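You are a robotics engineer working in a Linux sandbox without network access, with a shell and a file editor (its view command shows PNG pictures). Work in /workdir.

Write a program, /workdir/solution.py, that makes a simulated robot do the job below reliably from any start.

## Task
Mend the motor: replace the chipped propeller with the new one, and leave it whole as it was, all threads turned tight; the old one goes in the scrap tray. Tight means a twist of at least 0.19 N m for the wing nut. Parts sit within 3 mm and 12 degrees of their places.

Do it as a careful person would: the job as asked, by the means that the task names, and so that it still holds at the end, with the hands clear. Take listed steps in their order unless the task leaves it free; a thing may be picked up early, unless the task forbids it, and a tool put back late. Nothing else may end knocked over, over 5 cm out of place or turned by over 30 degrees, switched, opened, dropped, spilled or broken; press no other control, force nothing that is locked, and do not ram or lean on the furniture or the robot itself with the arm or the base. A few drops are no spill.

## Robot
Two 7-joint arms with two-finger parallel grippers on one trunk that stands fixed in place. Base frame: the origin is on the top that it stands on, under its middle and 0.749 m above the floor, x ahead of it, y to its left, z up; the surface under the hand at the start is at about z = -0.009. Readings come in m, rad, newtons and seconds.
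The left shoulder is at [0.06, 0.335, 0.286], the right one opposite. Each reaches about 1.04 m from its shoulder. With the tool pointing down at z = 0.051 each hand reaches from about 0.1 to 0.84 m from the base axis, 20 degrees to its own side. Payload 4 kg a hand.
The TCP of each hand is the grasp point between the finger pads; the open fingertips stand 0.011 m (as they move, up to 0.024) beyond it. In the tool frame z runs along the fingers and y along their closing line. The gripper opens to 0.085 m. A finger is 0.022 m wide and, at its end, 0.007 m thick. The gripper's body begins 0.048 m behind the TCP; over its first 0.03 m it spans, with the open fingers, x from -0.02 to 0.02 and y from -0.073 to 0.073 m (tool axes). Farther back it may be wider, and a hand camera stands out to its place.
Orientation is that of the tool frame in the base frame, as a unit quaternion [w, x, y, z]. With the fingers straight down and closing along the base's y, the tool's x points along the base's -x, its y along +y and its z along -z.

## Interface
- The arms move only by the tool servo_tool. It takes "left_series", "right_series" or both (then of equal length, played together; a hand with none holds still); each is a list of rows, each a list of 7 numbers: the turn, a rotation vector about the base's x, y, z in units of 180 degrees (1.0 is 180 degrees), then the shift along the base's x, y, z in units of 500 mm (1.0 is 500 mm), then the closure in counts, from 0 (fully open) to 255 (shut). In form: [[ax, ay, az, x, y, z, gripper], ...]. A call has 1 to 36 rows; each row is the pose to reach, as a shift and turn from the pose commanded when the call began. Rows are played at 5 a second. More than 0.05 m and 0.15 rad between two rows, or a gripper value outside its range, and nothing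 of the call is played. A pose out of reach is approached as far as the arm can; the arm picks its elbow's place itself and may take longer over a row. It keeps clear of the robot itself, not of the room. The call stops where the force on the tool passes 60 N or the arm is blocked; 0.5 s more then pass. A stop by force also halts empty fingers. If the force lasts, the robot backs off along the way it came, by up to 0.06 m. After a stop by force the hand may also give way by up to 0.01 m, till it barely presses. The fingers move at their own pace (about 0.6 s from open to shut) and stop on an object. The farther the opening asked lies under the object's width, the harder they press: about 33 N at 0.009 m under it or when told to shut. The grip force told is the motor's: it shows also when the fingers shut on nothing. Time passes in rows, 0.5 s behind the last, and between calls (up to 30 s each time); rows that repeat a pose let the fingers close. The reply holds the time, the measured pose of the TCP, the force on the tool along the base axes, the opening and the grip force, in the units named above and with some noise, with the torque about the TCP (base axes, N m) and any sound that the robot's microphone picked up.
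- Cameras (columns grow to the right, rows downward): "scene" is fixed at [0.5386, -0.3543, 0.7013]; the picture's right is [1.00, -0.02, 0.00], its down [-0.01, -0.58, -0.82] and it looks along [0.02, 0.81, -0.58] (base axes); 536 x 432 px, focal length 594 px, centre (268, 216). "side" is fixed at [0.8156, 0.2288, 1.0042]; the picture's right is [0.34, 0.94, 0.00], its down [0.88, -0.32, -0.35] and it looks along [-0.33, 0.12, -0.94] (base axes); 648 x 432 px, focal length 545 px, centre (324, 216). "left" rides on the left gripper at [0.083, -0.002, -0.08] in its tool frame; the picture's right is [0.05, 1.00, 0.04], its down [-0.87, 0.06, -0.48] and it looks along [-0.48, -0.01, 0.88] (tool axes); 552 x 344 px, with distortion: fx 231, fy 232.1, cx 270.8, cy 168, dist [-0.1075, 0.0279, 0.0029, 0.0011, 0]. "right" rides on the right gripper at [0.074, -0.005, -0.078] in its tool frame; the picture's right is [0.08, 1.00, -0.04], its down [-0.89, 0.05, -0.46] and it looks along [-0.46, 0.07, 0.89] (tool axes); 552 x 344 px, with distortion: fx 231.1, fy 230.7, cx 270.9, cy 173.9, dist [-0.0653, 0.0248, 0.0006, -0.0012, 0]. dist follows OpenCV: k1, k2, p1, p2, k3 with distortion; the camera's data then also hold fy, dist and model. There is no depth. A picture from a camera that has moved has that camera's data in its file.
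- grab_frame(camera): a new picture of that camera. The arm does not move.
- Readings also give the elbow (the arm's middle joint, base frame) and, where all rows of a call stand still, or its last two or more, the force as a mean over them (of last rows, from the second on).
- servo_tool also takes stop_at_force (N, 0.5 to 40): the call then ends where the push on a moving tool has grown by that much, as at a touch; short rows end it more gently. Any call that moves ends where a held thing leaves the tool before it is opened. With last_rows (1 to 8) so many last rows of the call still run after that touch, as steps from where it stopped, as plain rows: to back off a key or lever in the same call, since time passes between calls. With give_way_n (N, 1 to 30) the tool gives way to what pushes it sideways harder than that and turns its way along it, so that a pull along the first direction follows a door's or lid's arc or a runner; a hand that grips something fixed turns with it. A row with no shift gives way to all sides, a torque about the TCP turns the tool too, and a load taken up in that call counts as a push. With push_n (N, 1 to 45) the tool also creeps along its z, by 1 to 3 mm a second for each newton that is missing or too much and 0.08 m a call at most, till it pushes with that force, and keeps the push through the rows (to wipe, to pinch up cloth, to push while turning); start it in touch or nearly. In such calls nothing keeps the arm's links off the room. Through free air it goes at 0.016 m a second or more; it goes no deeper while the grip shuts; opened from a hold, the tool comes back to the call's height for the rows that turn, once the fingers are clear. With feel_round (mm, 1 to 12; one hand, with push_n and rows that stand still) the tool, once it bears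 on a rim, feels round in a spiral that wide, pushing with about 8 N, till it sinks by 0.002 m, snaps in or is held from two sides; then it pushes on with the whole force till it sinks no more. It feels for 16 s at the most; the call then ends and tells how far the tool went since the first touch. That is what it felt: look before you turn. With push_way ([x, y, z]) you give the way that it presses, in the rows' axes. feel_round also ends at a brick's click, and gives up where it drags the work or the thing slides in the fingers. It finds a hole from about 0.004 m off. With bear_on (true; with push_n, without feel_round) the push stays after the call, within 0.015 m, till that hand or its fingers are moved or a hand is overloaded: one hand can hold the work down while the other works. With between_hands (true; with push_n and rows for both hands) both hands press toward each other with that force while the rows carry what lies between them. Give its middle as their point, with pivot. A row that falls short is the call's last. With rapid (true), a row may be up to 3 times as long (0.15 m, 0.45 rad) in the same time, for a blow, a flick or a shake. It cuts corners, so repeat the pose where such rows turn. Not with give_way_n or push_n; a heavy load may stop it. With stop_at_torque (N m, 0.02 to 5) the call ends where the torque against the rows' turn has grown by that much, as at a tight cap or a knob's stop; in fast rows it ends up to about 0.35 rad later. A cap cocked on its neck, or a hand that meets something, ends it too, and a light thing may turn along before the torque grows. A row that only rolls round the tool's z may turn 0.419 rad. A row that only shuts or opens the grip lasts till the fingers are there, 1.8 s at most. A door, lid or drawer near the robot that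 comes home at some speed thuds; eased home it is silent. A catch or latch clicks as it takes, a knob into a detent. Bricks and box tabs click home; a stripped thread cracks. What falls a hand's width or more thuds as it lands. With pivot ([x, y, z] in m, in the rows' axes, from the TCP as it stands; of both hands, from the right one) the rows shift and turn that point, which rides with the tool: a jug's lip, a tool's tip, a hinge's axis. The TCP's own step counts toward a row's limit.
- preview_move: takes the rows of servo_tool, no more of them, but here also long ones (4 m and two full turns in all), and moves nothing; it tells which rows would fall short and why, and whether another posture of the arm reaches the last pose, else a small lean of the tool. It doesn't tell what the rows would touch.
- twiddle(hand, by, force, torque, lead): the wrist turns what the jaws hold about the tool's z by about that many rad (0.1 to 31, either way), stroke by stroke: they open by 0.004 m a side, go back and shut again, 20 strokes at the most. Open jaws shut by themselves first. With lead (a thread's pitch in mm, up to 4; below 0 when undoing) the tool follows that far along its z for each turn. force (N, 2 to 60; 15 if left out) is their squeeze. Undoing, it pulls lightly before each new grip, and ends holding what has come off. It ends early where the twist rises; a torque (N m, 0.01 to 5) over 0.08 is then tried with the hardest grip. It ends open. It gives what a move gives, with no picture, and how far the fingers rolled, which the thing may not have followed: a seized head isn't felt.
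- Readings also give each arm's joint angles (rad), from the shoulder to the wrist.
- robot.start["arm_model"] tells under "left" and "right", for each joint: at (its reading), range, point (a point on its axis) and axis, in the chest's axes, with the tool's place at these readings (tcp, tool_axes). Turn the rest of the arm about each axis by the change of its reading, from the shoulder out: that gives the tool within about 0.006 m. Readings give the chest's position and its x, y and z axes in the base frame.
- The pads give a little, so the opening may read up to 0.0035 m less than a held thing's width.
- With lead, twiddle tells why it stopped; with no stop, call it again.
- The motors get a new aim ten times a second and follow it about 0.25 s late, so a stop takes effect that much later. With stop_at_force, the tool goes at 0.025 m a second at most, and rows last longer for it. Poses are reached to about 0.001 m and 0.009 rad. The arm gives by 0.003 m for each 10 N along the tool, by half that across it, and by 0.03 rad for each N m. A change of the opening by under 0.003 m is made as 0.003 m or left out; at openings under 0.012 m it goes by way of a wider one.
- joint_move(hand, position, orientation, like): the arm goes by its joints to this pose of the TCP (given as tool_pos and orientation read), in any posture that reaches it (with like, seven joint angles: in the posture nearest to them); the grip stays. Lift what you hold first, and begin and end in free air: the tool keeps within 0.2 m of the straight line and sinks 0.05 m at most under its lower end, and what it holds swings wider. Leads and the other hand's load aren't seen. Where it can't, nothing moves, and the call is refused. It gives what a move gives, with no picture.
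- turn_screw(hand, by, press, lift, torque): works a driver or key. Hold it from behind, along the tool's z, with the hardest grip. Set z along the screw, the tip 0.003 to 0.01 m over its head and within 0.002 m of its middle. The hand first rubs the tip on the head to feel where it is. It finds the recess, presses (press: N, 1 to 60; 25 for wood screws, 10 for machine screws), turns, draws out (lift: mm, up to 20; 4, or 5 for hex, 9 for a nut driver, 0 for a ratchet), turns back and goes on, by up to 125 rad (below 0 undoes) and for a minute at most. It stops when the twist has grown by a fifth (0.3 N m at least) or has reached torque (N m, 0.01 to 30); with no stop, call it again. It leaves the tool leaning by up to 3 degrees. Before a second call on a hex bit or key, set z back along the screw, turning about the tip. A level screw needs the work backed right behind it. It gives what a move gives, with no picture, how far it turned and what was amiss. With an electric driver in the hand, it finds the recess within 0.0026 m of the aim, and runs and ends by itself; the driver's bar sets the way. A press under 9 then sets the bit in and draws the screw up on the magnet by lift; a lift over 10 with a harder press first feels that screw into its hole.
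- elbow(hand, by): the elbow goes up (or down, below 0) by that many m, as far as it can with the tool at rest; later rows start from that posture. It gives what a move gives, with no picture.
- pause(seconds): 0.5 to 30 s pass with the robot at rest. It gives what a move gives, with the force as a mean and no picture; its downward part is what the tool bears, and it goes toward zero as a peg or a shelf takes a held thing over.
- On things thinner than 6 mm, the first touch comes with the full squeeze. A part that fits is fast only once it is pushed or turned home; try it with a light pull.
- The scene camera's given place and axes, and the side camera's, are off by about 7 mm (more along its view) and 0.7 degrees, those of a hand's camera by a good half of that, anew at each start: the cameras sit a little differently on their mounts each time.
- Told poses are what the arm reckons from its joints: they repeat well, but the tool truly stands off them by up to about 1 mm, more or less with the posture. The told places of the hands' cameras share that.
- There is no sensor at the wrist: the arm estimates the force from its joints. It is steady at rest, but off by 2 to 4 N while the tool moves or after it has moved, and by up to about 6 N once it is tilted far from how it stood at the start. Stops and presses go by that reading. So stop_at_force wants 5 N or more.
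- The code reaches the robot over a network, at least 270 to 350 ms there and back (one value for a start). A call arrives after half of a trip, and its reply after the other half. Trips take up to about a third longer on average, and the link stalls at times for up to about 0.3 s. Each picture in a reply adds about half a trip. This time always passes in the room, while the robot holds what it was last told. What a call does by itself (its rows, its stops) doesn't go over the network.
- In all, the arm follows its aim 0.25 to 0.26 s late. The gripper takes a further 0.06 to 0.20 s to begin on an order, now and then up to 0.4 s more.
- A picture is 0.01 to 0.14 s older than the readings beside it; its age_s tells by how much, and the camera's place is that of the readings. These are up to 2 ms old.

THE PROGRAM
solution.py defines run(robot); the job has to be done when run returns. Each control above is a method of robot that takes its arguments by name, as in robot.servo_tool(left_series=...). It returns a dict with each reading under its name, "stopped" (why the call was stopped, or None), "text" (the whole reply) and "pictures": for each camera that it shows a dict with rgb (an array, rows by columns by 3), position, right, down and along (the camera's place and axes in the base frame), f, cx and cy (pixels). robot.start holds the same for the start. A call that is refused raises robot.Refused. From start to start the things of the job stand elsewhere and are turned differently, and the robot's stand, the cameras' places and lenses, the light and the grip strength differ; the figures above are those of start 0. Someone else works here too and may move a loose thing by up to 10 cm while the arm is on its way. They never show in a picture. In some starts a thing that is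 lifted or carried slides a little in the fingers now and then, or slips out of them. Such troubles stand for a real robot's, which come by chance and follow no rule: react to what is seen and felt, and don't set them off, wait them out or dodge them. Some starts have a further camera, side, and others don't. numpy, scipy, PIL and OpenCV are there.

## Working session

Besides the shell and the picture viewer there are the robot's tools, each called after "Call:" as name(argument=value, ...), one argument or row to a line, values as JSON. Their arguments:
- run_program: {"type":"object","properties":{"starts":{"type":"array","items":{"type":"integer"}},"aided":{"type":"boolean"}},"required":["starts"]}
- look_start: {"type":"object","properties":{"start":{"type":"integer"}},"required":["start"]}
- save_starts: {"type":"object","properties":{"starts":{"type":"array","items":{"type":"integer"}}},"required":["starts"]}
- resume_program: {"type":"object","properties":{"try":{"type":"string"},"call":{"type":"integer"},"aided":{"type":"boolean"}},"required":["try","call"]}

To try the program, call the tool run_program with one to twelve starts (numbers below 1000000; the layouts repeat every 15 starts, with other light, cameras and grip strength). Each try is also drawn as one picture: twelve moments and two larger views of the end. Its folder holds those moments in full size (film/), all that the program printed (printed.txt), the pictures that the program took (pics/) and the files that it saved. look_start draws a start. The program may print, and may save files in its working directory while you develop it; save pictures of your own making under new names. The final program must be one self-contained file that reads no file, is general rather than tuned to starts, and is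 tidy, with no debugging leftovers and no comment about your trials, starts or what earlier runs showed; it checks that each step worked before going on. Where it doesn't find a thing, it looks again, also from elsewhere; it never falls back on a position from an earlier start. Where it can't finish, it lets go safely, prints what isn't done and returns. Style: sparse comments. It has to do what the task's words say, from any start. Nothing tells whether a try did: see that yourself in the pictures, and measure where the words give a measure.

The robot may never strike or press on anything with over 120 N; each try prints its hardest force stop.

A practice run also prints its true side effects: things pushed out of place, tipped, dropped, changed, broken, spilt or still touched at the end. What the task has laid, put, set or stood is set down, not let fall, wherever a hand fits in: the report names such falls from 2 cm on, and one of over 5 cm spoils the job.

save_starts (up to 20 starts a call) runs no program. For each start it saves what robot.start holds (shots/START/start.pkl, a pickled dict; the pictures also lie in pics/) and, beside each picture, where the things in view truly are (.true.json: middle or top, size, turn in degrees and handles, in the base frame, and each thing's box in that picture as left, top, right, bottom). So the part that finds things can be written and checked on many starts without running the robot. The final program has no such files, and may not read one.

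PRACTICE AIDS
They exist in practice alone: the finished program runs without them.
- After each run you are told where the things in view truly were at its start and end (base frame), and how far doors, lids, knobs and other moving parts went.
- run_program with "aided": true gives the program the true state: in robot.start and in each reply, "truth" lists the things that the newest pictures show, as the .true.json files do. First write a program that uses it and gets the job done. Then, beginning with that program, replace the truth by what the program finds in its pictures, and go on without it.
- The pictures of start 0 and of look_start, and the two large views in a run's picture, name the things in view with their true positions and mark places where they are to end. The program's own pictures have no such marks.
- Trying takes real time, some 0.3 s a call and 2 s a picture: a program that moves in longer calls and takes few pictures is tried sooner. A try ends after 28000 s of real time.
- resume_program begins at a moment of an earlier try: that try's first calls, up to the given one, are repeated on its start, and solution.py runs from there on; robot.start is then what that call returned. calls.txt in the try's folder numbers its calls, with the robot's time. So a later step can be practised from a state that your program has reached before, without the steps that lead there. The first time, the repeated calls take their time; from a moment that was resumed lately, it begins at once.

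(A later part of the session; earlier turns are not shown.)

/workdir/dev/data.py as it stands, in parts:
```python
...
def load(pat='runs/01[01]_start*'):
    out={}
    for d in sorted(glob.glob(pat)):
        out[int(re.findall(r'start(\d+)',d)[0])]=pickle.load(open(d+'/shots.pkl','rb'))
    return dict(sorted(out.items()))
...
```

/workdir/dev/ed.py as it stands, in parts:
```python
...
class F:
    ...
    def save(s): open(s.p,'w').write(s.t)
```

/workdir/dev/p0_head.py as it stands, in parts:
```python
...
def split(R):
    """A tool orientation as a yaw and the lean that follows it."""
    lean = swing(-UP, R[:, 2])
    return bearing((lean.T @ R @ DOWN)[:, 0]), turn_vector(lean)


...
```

Call:
run_program(
  starts=[1036,1037,1038,1039,1040,1041,1042,1043,1044,1045,1046,1047],
)

```text
start 1036: the program ran to its end; ended at 559 s after 280 calls; force stops 0; side effects: none; picture: runs/114_start1036/film.png
truly, at the start (base frame, m): new propeller middle [0.288, 0.158, 0.009], turned -179.0 degrees; zinc anode washer middle [0.444, 0.307, 0.1], turned 44.0 degrees; wing nut middle [0.444, 0.307, 0.117], turned -48.0 degrees; chipped propeller middle [0.444, 0.307, 0.079], turned 44.0 degrees; scrap tray top [0.601, 0.43, -0.005], turned 26.0 degrees; leaflet middle [0.257, 0.589, 0.124], turned 49.0 degrees
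truly, at the end (base frame, m): new propeller middle [0.444, 0.307, 0.079], turned -137.0 degrees; zinc anode washer middle [0.444, 0.307, 0.1], turned 37.0 degrees; wing nut middle [0.444, 0.307, 0.116], turned -137.0 degrees; chipped propeller middle [0.601, 0.429, 0.013], turned -63.0 degrees; scrap tray top [0.601, 0.43, -0.005], turned 26.0 degrees; scrap tray middle [0.601, 0.43, 0.003], turned 26.0 degrees; leaflet middle [0.257, 0.589, 0.124], turned 49.0 degrees
The wing nut stands against a twist of 0.72 N m.
The propeller is replaced and the wing nut is tight.

start 1037: the program ran to its end; ended at 593 s after 274 calls; force stops 0; side effects: none; picture: runs/114_start1037/film.png
truly, at the start (base frame, m): new propeller middle [0.257, 0.358, 0.008], turned 137.0 degrees; zinc anode washer middle [0.467, 0.462, 0.1], turned 50.0 degrees; wing nut middle [0.467, 0.462, 0.118], turned -19.0 degrees; chipped propeller middle [0.467, 0.462, 0.078], turned 50.0 degrees; scrap tray top [0.575, 0.6, -0.005], turned 31.0 degrees; leaflet middle [0.225, 0.701, 0.124], turned 56.0 degrees
truly, at the end (base frame, m): new propeller middle [0.467, 0.463, 0.078], turned -130.0 degrees; zinc anode washer middle [0.467, 0.462, 0.1], turned 165.0 degrees; wing nut middle [0.467, 0.462, 0.115], turned -131.0 degrees; chipped propeller middle [0.575, 0.6, 0.012], turned 120.0 degrees; scrap tray top [0.575, 0.6, -0.005], turned 31.0 degrees; scrap tray middle [0.575, 0.6, 0.002], turned 31.0 degrees; leaflet middle [0.225, 0.701, 0.124], turned 56.0 degrees
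The washer is not where it should be; looking for it.
The wing nut stands against a twist of 0.72 N m.
The propeller is replaced and the wing nut is tight.

start 1038: the program ran to its end; ended at 603 s after 294 calls; force stops 0; side effects: none; picture: runs/114_start1038/film.png
truly, at the start (base frame, m): new propeller middle [0.281, 0.29, 0.011], turned -41.0 degrees; zinc anode washer middle [0.5, 0.37, 0.103], turned 44.0 degrees; wing nut middle [0.5, 0.37, 0.118], turned 44.0 degrees; chipped propeller middle [0.5, 0.37, 0.081], turned 44.0 degrees; scrap tray top [0.621, 0.512, -0.002], turned 33.0 degrees; leaflet middle [0.36, 0.656, 0.127], turned 31.0 degrees; scrap tray middle [0.621, 0.512, 0.005], turned 33.0 degrees
truly, at the end (base frame, m): new propeller middle [0.5, 0.37, 0.081], turned 44.0 degrees; zinc anode washer middle [0.5, 0.37, 0.103], turned 34.0 degrees; wing nut middle [0.5, 0.37, 0.118], turned -137.0 degrees; chipped propeller middle [0.622, 0.513, 0.015], turned 123.0 degrees; scrap tray top [0.622, 0.512, -0.002], turned 33.0 degrees; scrap tray middle [0.622, 0.512, 0.005], turned 33.0 degrees; leaflet middle [0.36, 0.656, 0.127], turned 31.0 degrees
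The wing nut stands against a twist of 0.61 N m.
The propeller is replaced and the wing nut is tight.

start 1039: the program ran to its end; ended at 635 s after 298 calls; force stops 0; side effects: none; picture: runs/114_start1039/film.png
truly, at the start (base frame, m): new propeller middle [0.478, 0.155, 0.01], turned -42.0 degrees; zinc anode washer middle [0.531, 0.378, 0.101], turned 43.0 degrees; wing nut middle [0.531, 0.378, 0.117], turned -139.0 degrees; chipped propeller middle [0.531, 0.378, 0.08], turned 43.0 degrees; scrap tray top [0.667, 0.496, -0.004], turned 50.0 degrees; leaflet middle [0.368, 0.677, 0.126], turned 45.0 degrees; yellow plug middle [0.111, 0.157, 0.001], turned 62.0 degrees; scrap tray middle [0.667, 0.496, 0.004], turned 50.0 degrees
truly, at the end (base frame, m): new propeller middle [0.532, 0.378, 0.08], turned 43.0 degrees; zinc anode washer middle [0.532, 0.379, 0.101], turned 45.0 degrees; wing nut middle [0.531, 0.378, 0.117], turned -138.0 degrees; chipped propeller middle [0.667, 0.496, 0.014], turned -40.0 degrees; scrap tray top [0.667, 0.496, -0.004], turned 50.0 degrees; scrap tray middle [0.667, 0.496, 0.004], turned 50.0 degrees; leaflet middle [0.368, 0.677, 0.126], turned 45.0 degrees
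The washer is not where it should be; looking for it.
The wing nut stands against a twist of 0.64 N m.
The propeller is replaced and the wing nut is tight.

start 1040: the program ran to its end; ended at 610 s after 291 calls; force stops 0; side effects: none; picture: runs/114_start1040/film.png
truly, at the start (base frame, m): new propeller middle [0.423, 0.225, 0.012], turned -171.0 degrees; zinc anode washer middle [0.467, 0.446, 0.104], turned 52.0 degrees; wing nut middle [0.467, 0.446, 0.119], turned 52.0 degrees; chipped propeller middle [0.467, 0.446, 0.082], turned 52.0 degrees; scrap tray top [0.595, 0.594, -0.001], turned 60.0 degrees; leaflet middle [0.231, 0.627, 0.128], turned 38.0 degrees; scrap tray middle [0.595, 0.594, 0.006], turned 60.0 degrees; yellow plug middle [0.063, 0.2, 0.003], turned 36.0 degrees
truly, at the end (base frame, m): new propeller middle [0.468, 0.446, 0.082], turned -129.0 degrees; zinc anode washer middle [0.467, 0.446, 0.104], turned 71.0 degrees; wing nut middle [0.467, 0.446, 0.119], turned -145.0 degrees; chipped propeller middle [0.596, 0.592, 0.016], turned -30.0 degrees; scrap tray top [0.595, 0.594, -0.001], turned 60.0 degrees; scrap tray middle [0.595, 0.594, 0.006], turned 60.0 degrees; leaflet middle [0.231, 0.627, 0.128], turned 38.0 degrees
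The washer is not where it should be; looking for it.
The wing nut stands against a twist of 0.72 N m.
The propeller is replaced and the wing nut is tight.

start 1041: the program ran to its end; ended at 593 s after 283 calls; force stops 0; side effects: none; picture: runs/114_start1041/film.png
truly, at the start (base frame, m): new propeller middle [0.244, -0.323, 0.016], turned 113.0 degrees; zinc anode washer middle [0.209, -0.601, 0.108], turned -88.0 degrees; wing nut middle [0.209, -0.601, 0.126], turned -119.0 degrees; chipped propeller middle [0.209, -0.601, 0.086], turned -88.0 degrees; scrap tray top [0.214, -0.81, 0.002], turned -96.0 degrees; yellow plug middle [0.396, -0.124, 0.007], turned -134.0 degrees; scrap tray middle [0.214, -0.81, 0.01], turned -96.0 degrees
truly, at the end (base frame, m): new propeller middle [0.208, -0.601, 0.086], turned -89.0 degrees; zinc anode washer middle [0.209, -0.601, 0.108], turned -170.0 degrees; wing nut middle [0.209, -0.601, 0.123], turned -90.0 degrees; chipped propeller middle [0.218, -0.811, 0.02], turned -6.0 degrees; scrap tray top [0.214, -0.81, 0.002], turned -96.0 degrees; scrap tray middle [0.214, -0.81, 0.01], turned -96.0 degrees; leaflet middle [0.487, -0.519, 0.132], turned -95.0 degrees
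The new propeller is not where it should be; looking for it.
The wing nut stands against a twist of 0.96 N m.
The propeller is replaced and the wing nut is tight.

start 1042: the program ran to its end; ended at 627 s after 285 calls; force stops 0; side effects: none; picture: runs/114_start1042/film.png
truly, at the start (base frame, m): new propeller middle [0.492, 0.188, 0.012], turned -152.0 degrees; zinc anode washer middle [0.468, 0.384, 0.104], turned 47.0 degrees; wing nut middle [0.468, 0.384, 0.119], turned 47.0 degrees; chipped propeller middle [0.468, 0.384, 0.082], turned 47.0 degrees; scrap tray top [0.585, 0.554, -0.001], turned 60.0 degrees; leaflet middle [0.315, 0.633, 0.128], turned 57.0 degrees; scrap tray middle [0.585, 0.554, 0.006], turned 60.0 degrees; yellow plug middle [0.071, 0.143, 0.003], turned 106.0 degrees
truly, at the end (base frame, m): new propeller middle [0.468, 0.384, 0.082], turned -133.0 degrees; zinc anode washer middle [0.468, 0.384, 0.104], turned 1.0 degrees; wing nut middle [0.468, 0.384, 0.119], turned -134.0 degrees; chipped propeller middle [0.584, 0.553, 0.016], turned -30.0 degrees; scrap tray top [0.585, 0.554, -0.001], turned 60.0 degrees; scrap tray middle [0.585, 0.554, 0.006], turned 60.0 degrees; leaflet middle [0.315, 0.633, 0.128], turned 57.0 degrees
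The new propeller is not where it should be; looking for it.
The wing nut stands against a twist of 0.54 N m.
The propeller is replaced and the wing nut is tight.

start 1043: the program ran to its end; ended at 585 s after 280 calls; force stops 0; side effects: none; picture: runs/114_start1043/film.png
truly, at the start (base frame, m): new propeller middle [0.339, 0.211, 0.009], turned 15.0 degrees; zinc anode washer middle [0.498, 0.416, 0.1], turned 48.0 degrees; wing nut middle [0.498, 0.416, 0.118], turned -72.0 degrees; chipped propeller middle [0.498, 0.416, 0.079], turned 48.0 degrees; scrap tray top [0.606, 0.558, -0.005], turned 53.0 degrees; leaflet middle [0.209, 0.585, 0.124], turned 54.0 degrees; scrap tray middle [0.606, 0.558, 0.003], turned 53.0 degrees; yellow plug middle [0.096, 0.184, -0.001], turned -5.0 degrees
truly, at the end (base frame, m): new propeller middle [0.499, 0.415, 0.079], turned 47.0 degrees; zinc anode washer middle [0.499, 0.415, 0.1], turned 51.0 degrees; wing nut middle [0.498, 0.416, 0.115], turned -134.0 degrees; chipped propeller middle [0.607, 0.556, 0.013], turned -37.0 degrees; scrap tray top [0.606, 0.558, -0.005], turned 53.0 degrees; scrap tray middle [0.606, 0.558, 0.003], turned 53.0 degrees
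The wing nut is not where it should be; looking for it.
The wing nut stands against a twist of 0.73 N m.
The propeller is replaced and the wing nut is tight.

start 1044: the program ran to its end; ended at 628 s after 301 calls; force stops 0; side effects: none; picture: runs/114_start1044/film.png
truly, at the start (base frame, m): new propeller middle [0.247, 0.198, 0.012], turned 92.0 degrees; zinc anode washer middle [0.437, 0.33, 0.104], turned 47.0 degrees; wing nut middle [0.437, 0.33, 0.121], turned 86.0 degrees; chipped propeller middle [0.437, 0.33, 0.082], turned 47.0 degrees; scrap tray top [0.554, 0.49, -0.001], turned 31.0 degrees; leaflet middle [0.228, 0.601, 0.128], turned 30.0 degrees; scrap tray middle [0.554, 0.49, 0.006], turned 31.0 degrees
truly, at the end (base frame, m): new propeller middle [0.437, 0.33, 0.082], turned -133.0 degrees; zinc anode washer middle [0.437, 0.33, 0.104], turned 46.0 degrees; wing nut middle [0.437, 0.33, 0.119], turned -134.0 degrees; chipped propeller middle [0.553, 0.493, 0.016], turned 121.0 degrees; scrap tray top [0.554, 0.49, -0.001], turned 31.0 degrees; scrap tray middle [0.554, 0.49, 0.006], turned 31.0 degrees; leaflet middle [0.228, 0.601, 0.128], turned 30.0 degrees
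The washer is not where it should be; looking for it.
The wing nut stands against a twist of 0.78 N m.
The propeller is replaced and the wing nut is tight.

start 1045: the program ran to its end; ended at 584 s after 282 calls; force stops 0; side effects: none; picture: runs/114_start1045/film.png
truly, at the start (base frame, m): new propeller middle [0.252, 0.343, 0.007], turned -7.0 degrees; zinc anode washer middle [0.484, 0.414, 0.099], turned 49.0 degrees; wing nut middle [0.484, 0.414, 0.114], turned 49.0 degrees; chipped propeller middle [0.484, 0.414, 0.077], turned 49.0 degrees; scrap tray top [0.604, 0.547, -0.006], turned 43.0 degrees; leaflet middle [0.36, 0.69, 0.123], turned 52.0 degrees; scrap tray middle [0.604, 0.547, 0.001], turned 43.0 degrees
truly, at the end (base frame, m): new propeller middle [0.483, 0.413, 0.077], turned 49.0 degrees; zinc anode washer middle [0.484, 0.414, 0.099], turned 52.0 degrees; wing nut middle [0.484, 0.414, 0.114], turned -132.0 degrees; chipped propeller middle [0.604, 0.545, 0.011], turned -47.0 degrees; scrap tray top [0.604, 0.547, -0.006], turned 43.0 degrees; scrap tray middle [0.604, 0.547, 0.001], turned 43.0 degrees; leaflet middle [0.36, 0.69, 0.123], turned 52.0 degrees
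The wing nut stands against a twist of 0.71 N m.
The propeller is replaced and the wing nut is tight.

start 1046: the program ran to its end; ended at 763 s after 330 calls; force stops 0; side effects: none; picture: runs/114_start1046/film.png
truly, at the start (base frame, m): new propeller middle [0.158, -0.123, 0.015], turned 176.0 degrees; zinc anode washer middle [0.23, -0.372, 0.107], turned -84.0 degrees; wing nut middle [0.23, -0.372, 0.122], turned -84.0 degrees; chipped propeller middle [0.23, -0.372, 0.085], turned -84.0 degrees; scrap tray top [0.275, -0.565, 0.002], turned -93.0 degrees; leaflet middle [0.516, -0.246, 0.131], turned -80.0 degrees; yellow plug middle [0.367, 0.099, 0.006], turned -104.0 degrees; scrap tray middle [0.275, -0.565, 0.009], turned -93.0 degrees
truly, at the end (base frame, m): new propeller middle [0.231, -0.373, 0.085], turned 96.0 degrees; zinc anode washer middle [0.23, -0.373, 0.107], turned 168.0 degrees; wing nut middle [0.23, -0.372, 0.122], turned -85.0 degrees; chipped propeller middle [0.279, -0.565, 0.019], turned -3.0 degrees; scrap tray top [0.275, -0.565, 0.002], turned -93.0 degrees; scrap tray middle [0.275, -0.565, 0.009], turned -93.0 degrees; leaflet middle [0.516, -0.246, 0.131], turned -80.0 degrees
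The washer is not where it should be; looking for it.
The washer is not where it should be; looking for it.
The wing nut stands against a twist of 0.83 N m.
The propeller is replaced and the wing nut is tight.

start 1047: the program ran to its end; ended at 549 s after 255 calls; force stops 0; side effects: none; picture: runs/114_start1047/film.png
truly, at the start (base frame, m): new propeller middle [0.289, 0.248, 0.011], turned -62.0 degrees; zinc anode washer middle [0.429, 0.416, 0.103], turned 51.0 degrees; wing nut middle [0.429, 0.416, 0.12], turned -42.0 degrees; chipped propeller middle [0.429, 0.416, 0.081], turned 51.0 degrees; scrap tray top [0.548, 0.584, -0.003], turned 38.0 degrees; leaflet middle [0.175, 0.644, 0.127], turned 49.0 degrees; scrap tray middle [0.548, 0.584, 0.005], turned 38.0 degrees
truly, at the end (base frame, m): new propeller middle [0.43, 0.416, 0.081], turned 50.0 degrees; zinc anode washer middle [0.43, 0.416, 0.103], turned 44.0 degrees; wing nut middle [0.429, 0.416, 0.118], turned -130.0 degrees; chipped propeller middle [0.545, 0.587, 0.015], turned 129.0 degrees; scrap tray top [0.548, 0.584, -0.003], turned 38.0 degrees; scrap tray middle [0.548, 0.584, 0.005], turned 38.0 degrees; leaflet middle [0.175, 0.644, 0.127], turned 49.0 degrees
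The wing nut stands against a twist of 0.75 N m.
The propeller is replaced and the wing nut is tight.
```

```bash
cd /workdir && python3 - <<'EOF'
from PIL import Image, ImageDraw
W,H=400,322
m=Image.new('RGB',(W*4,H*3))
for k,s in enumerate(range(1036,1048)):
    im=Image.open(f'runs/114_start{s}/film.png').convert('RGB').crop((72,600,568,1000)).resize((W,H))
    ImageDraw.Draw(im).text((4,4),str(s),fill=(255,255,0))
    m.paste(im,(k%4*W,k//4*H))
m.save('v/end114.png')
EOF
cmp solution.py dev/final_114.py && echo same; for s in 1037 1039 1040 1041 1042 1043 1044 1046; do echo $s $(grep -c . runs/114_start$s/calls.txt) $(grep -i -c "left the" runs/114_start$s/calls.txt); done; head -3 runs/114_start1046/calls.txt
```

```text
same
1037 274 0
1039 298 0
1040 291 0
1041 283 0
1042 285 0
1043 280 0
1044 301 0
1046 330 0
1 1.6 s servo_tool
2 4.9 s joint_move
3 6.5 s servo_tool
```

View /workdir/v/end114.png

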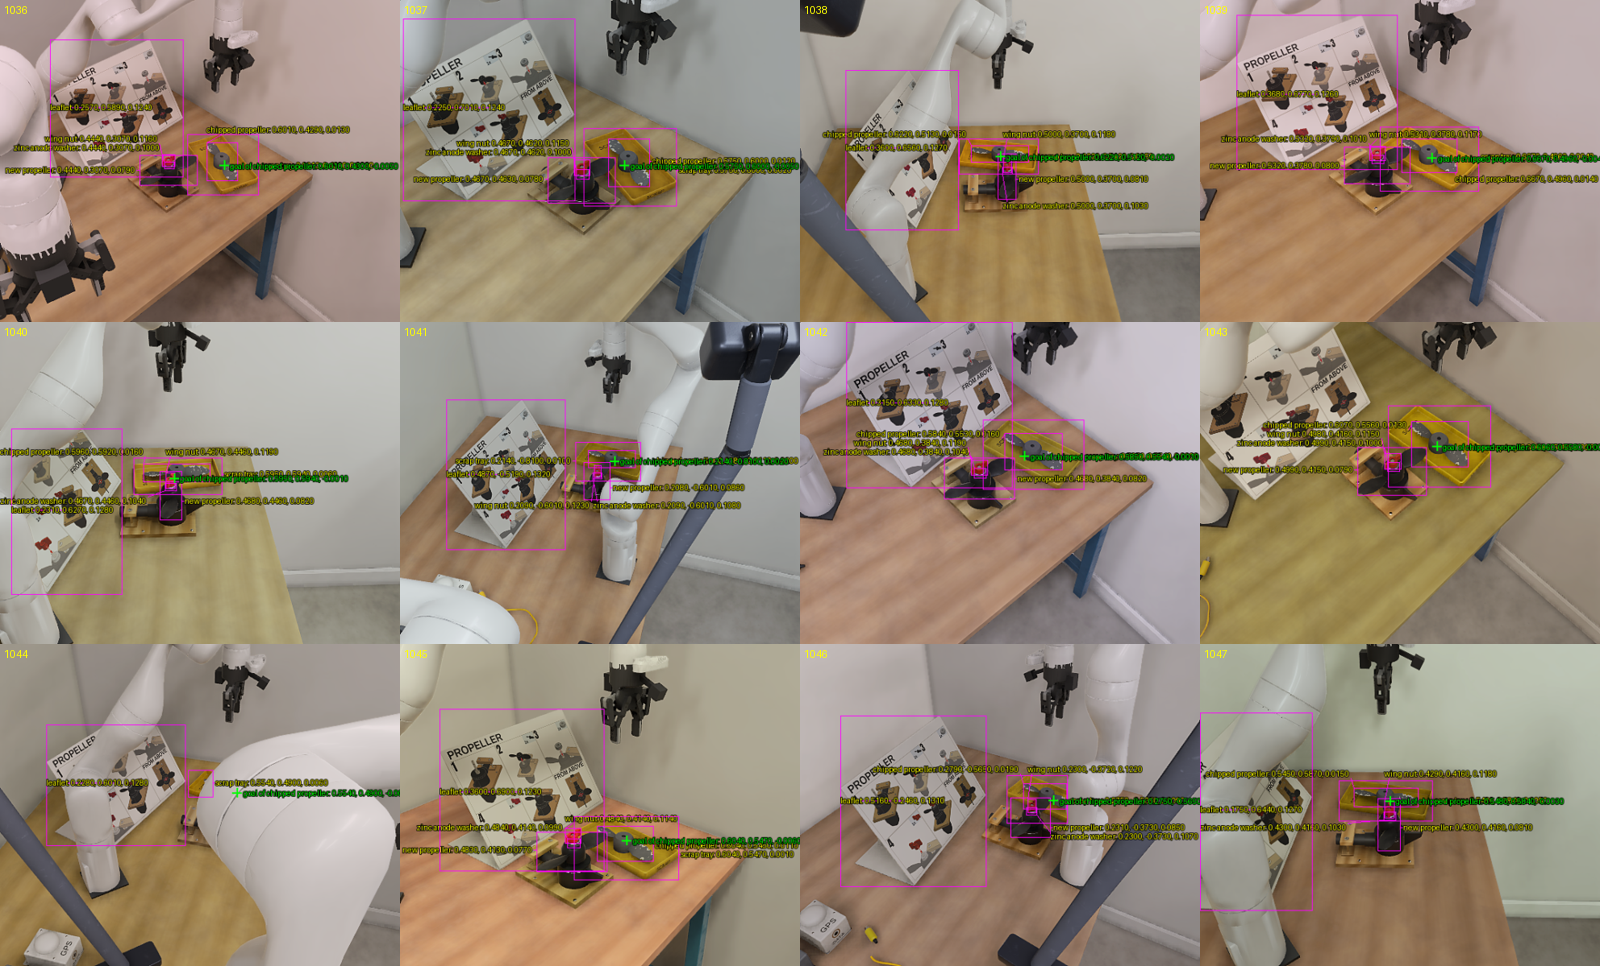

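View /workdir/runs/114_start1046/film.png

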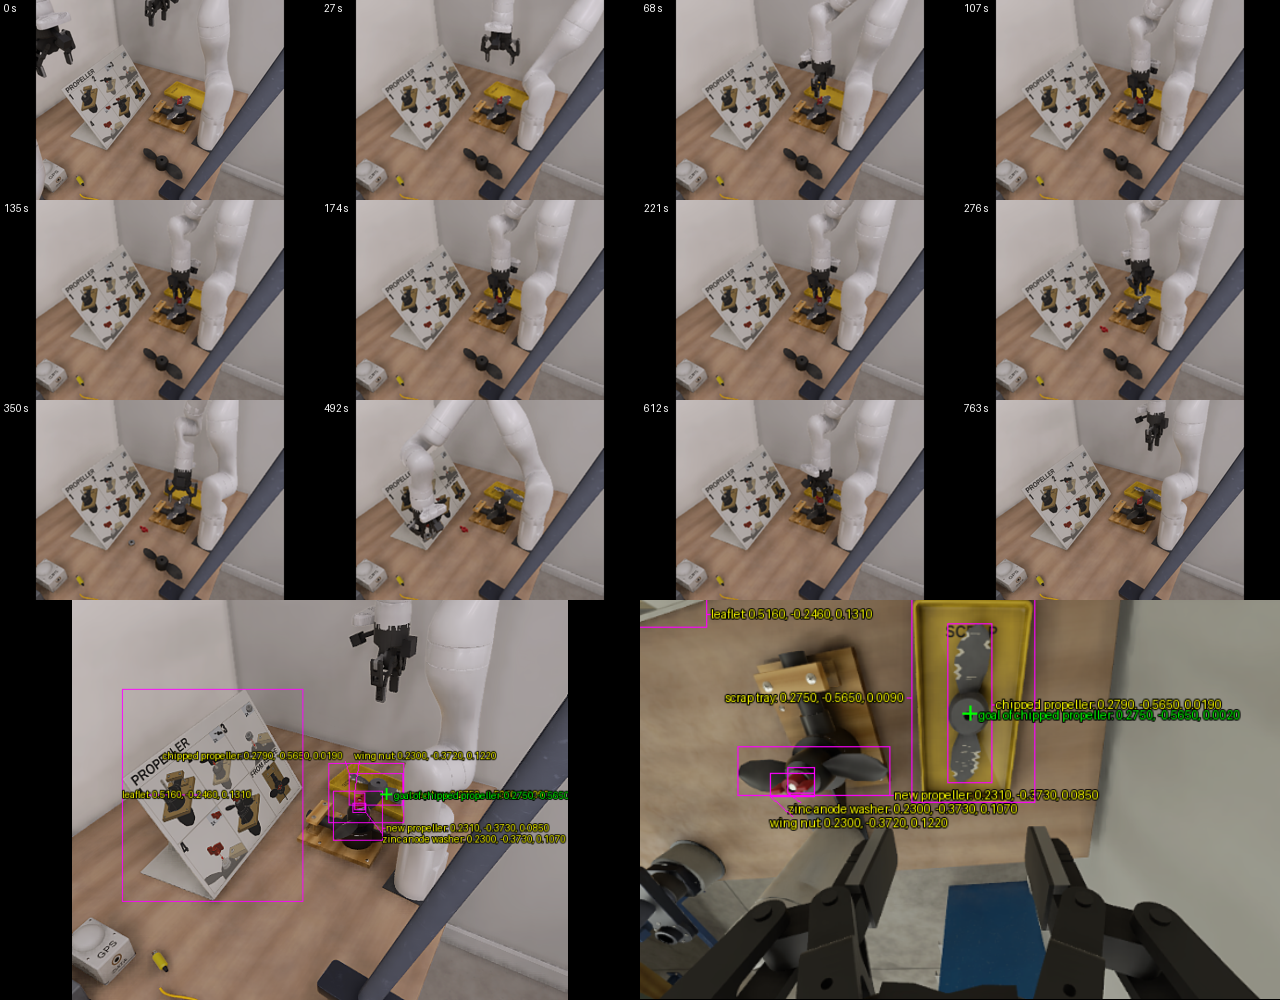

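```bash
cd /workdir && ls runs/114_start1037/pics | head -4; cat $(ls runs/114_start1037/pics/*.json | tail -1) | head -c 400; echo; python3 - <<'EOF'
import glob,json,numpy as np
from PIL import Image, ImageDraw
tiles=[]
for s in (1037,1039,1040,1041,1042,1043,1044,1046):
    d=f'runs/114_start{s}'
    L=[l.split() for l in open(d+'/calls.txt')]
    grabs=[i for i,l in enumerate(L) if l[3]=='grab_frame']
    P=sorted(f for f in glob.glob(d+'/pics/*.png') if '/000_' not in f)
    J=[json.load(open(f[:-4]+'.json')) for f in P]
    z=np.array([j['position'][2] for j in J]); yaw=np.array([np.arctan2(j['right'][1],j['right'][0]) for j in J])
    w=lambda a:abs((a+np.pi)%(2*np.pi)-np.pi)
    for k in range(8,len(J)-2):
        if np.ptp(z[k:k+3])<0.004 and abs(w(yaw[k+1]-yaw[k])-2.1)<0.1 and abs(w(yaw[k+2]-yaw[k+1])-2.1)<0.1:
            g0,g1=grabs[k-1],grabs[k]
            print(s,len(P),len(grabs),'pic',k,'t',L[g1][1],'calls between',[(round(float(L[i][1])-float(L[i-1][1]),1)) for i in range(g0+1,g1)])
            for q in (k-1,k+1):
                im=Image.open(P[q]).convert('RGB').resize((400,250)); ImageDraw.Draw(im).text((4,4),f'{s} #{q}',fill=(255,0,0)); tiles.append(im)
m=Image.new('RGB',(1600,250*((len(tiles)+3)//4)))
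for k,t in enumerate(tiles): m.paste(t,(k%4*400,k//4*250))
m.save('v/lost114.png')
EOF
```

```text
000_left.json
000_left.png
000_right.json
000_right.png
{"position": [0.6311, 0.5481, 0.3232], "right": [-0.7247, -0.688, 0.0377], "down": [-0.6048, 0.6615, 0.4435], "along": [-0.33, 0.2987, -0.8955], "f": 229.1, "cx": 281.8, "cy": 181.1, "fy": 228.8, "dist": [-0.0979, 0.0351, -0.0004, -0.0018, 0], "model": "radial", "age_s": 0.046}
1037 64 64 pic 36 t 339.4 calls between [2.3, 1.9, 1.5, 1.6, 3.9]
1039 64 64 pic 22 t 257.4 calls between [3.1, 1.9, 1.3, 2.4, 1.4, 1.8, 1.6, 1.4, 1.6, 1.7, 4.7]
1040 67 67 pic 23 t 253.4 calls between [3.2, 1.9, 2.4, 1.9, 3.2, 2.3, 1.4, 1.9, 1.7, 4.0]
1041 65 65 pic 27 t 269.5 calls between [2.3, 1.3, 1.2, 1.7, 3.8]
1042 66 66 pic 31 t 320.3 calls between [2.3, 1.3, 1.8, 4.1]
1043 65 65 pic 19 t 200.6 calls between [1.6, 2.4, 1.5, 2.4, 1.4, 1.7, 4.4]
1044 67 67 pic 36 t 346.2 calls between [1.8, 1.5, 1.4, 1.7, 1.4, 1.9, 1.9, 1.7, 3.6]
1046 75 75 pic 23 t 288.3 calls between [5.0, 1.9, 2.4, 1.8, 3.2, 4.2, 1.4, 1.5, 1.6, 3.7]
1046 75 75 pic 44 t 452.1 calls between [2.3, 1.8, 1.3, 2.2, 3.9]
```

View /workdir/v/lost114.png

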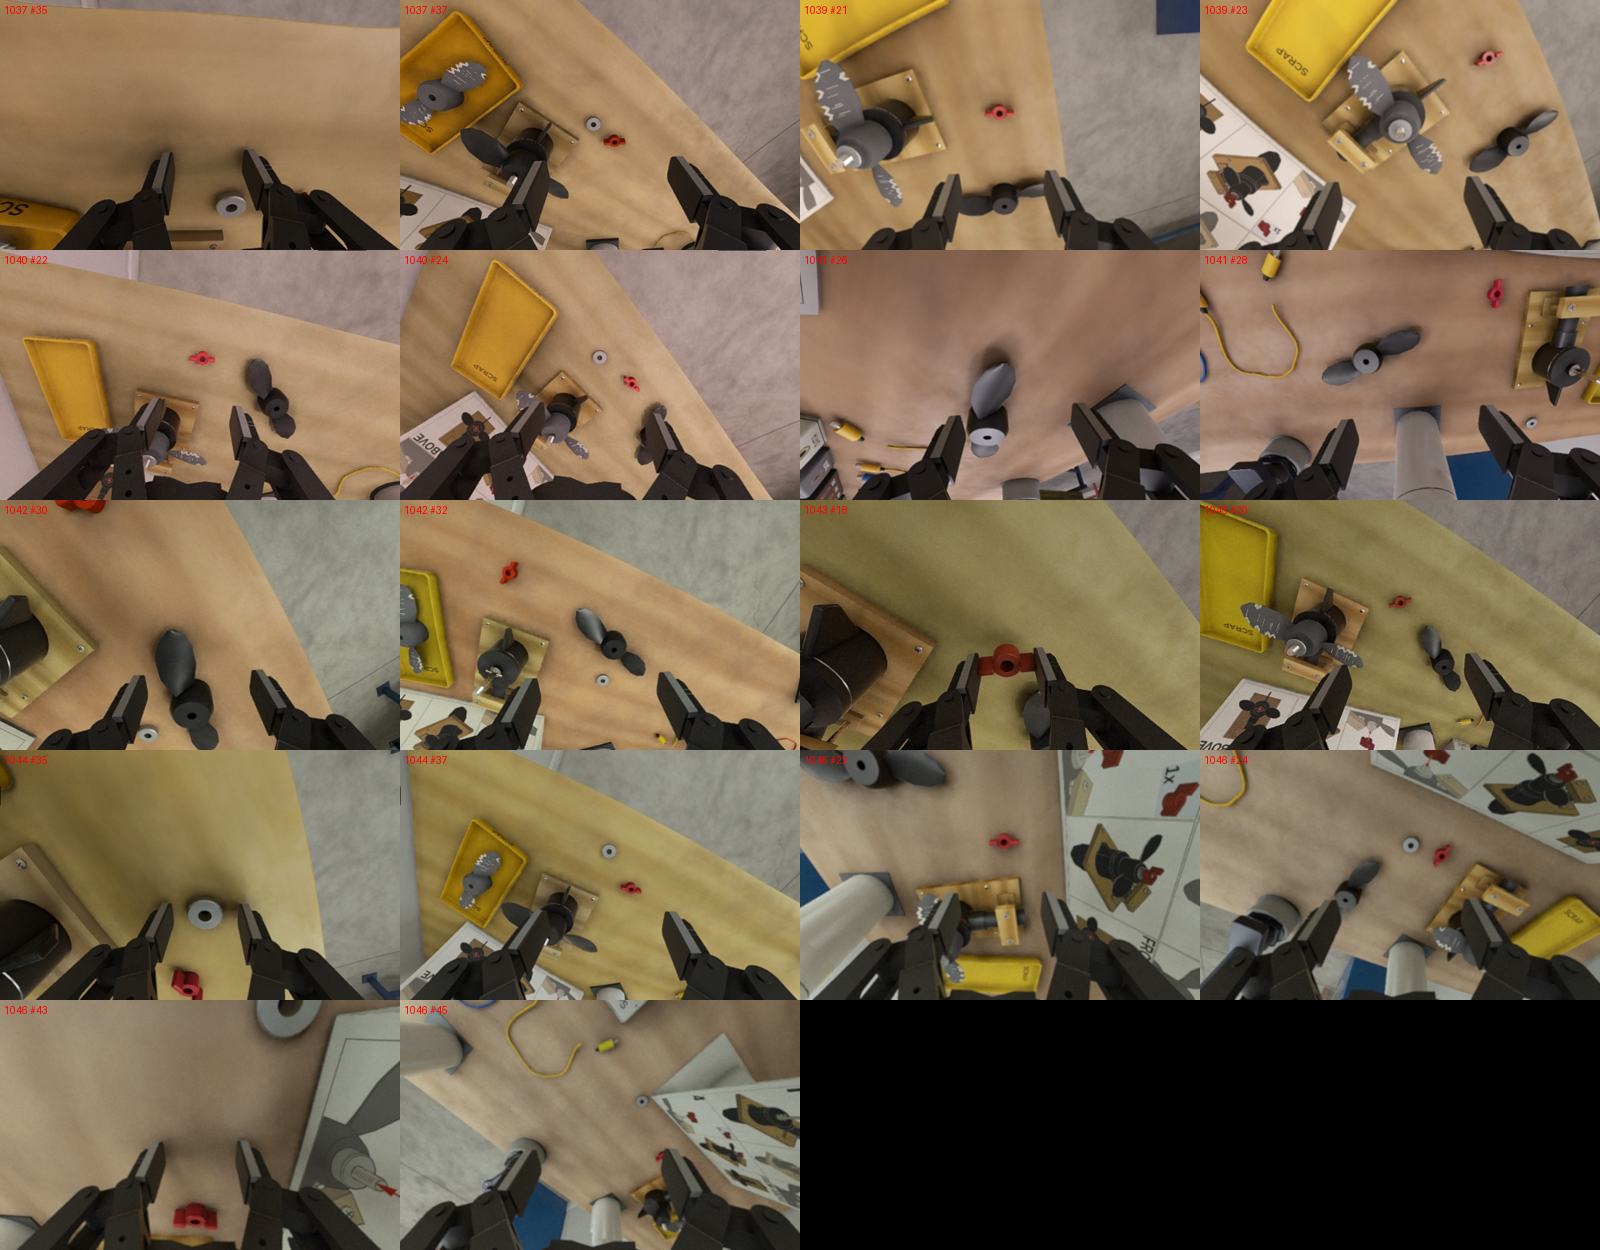

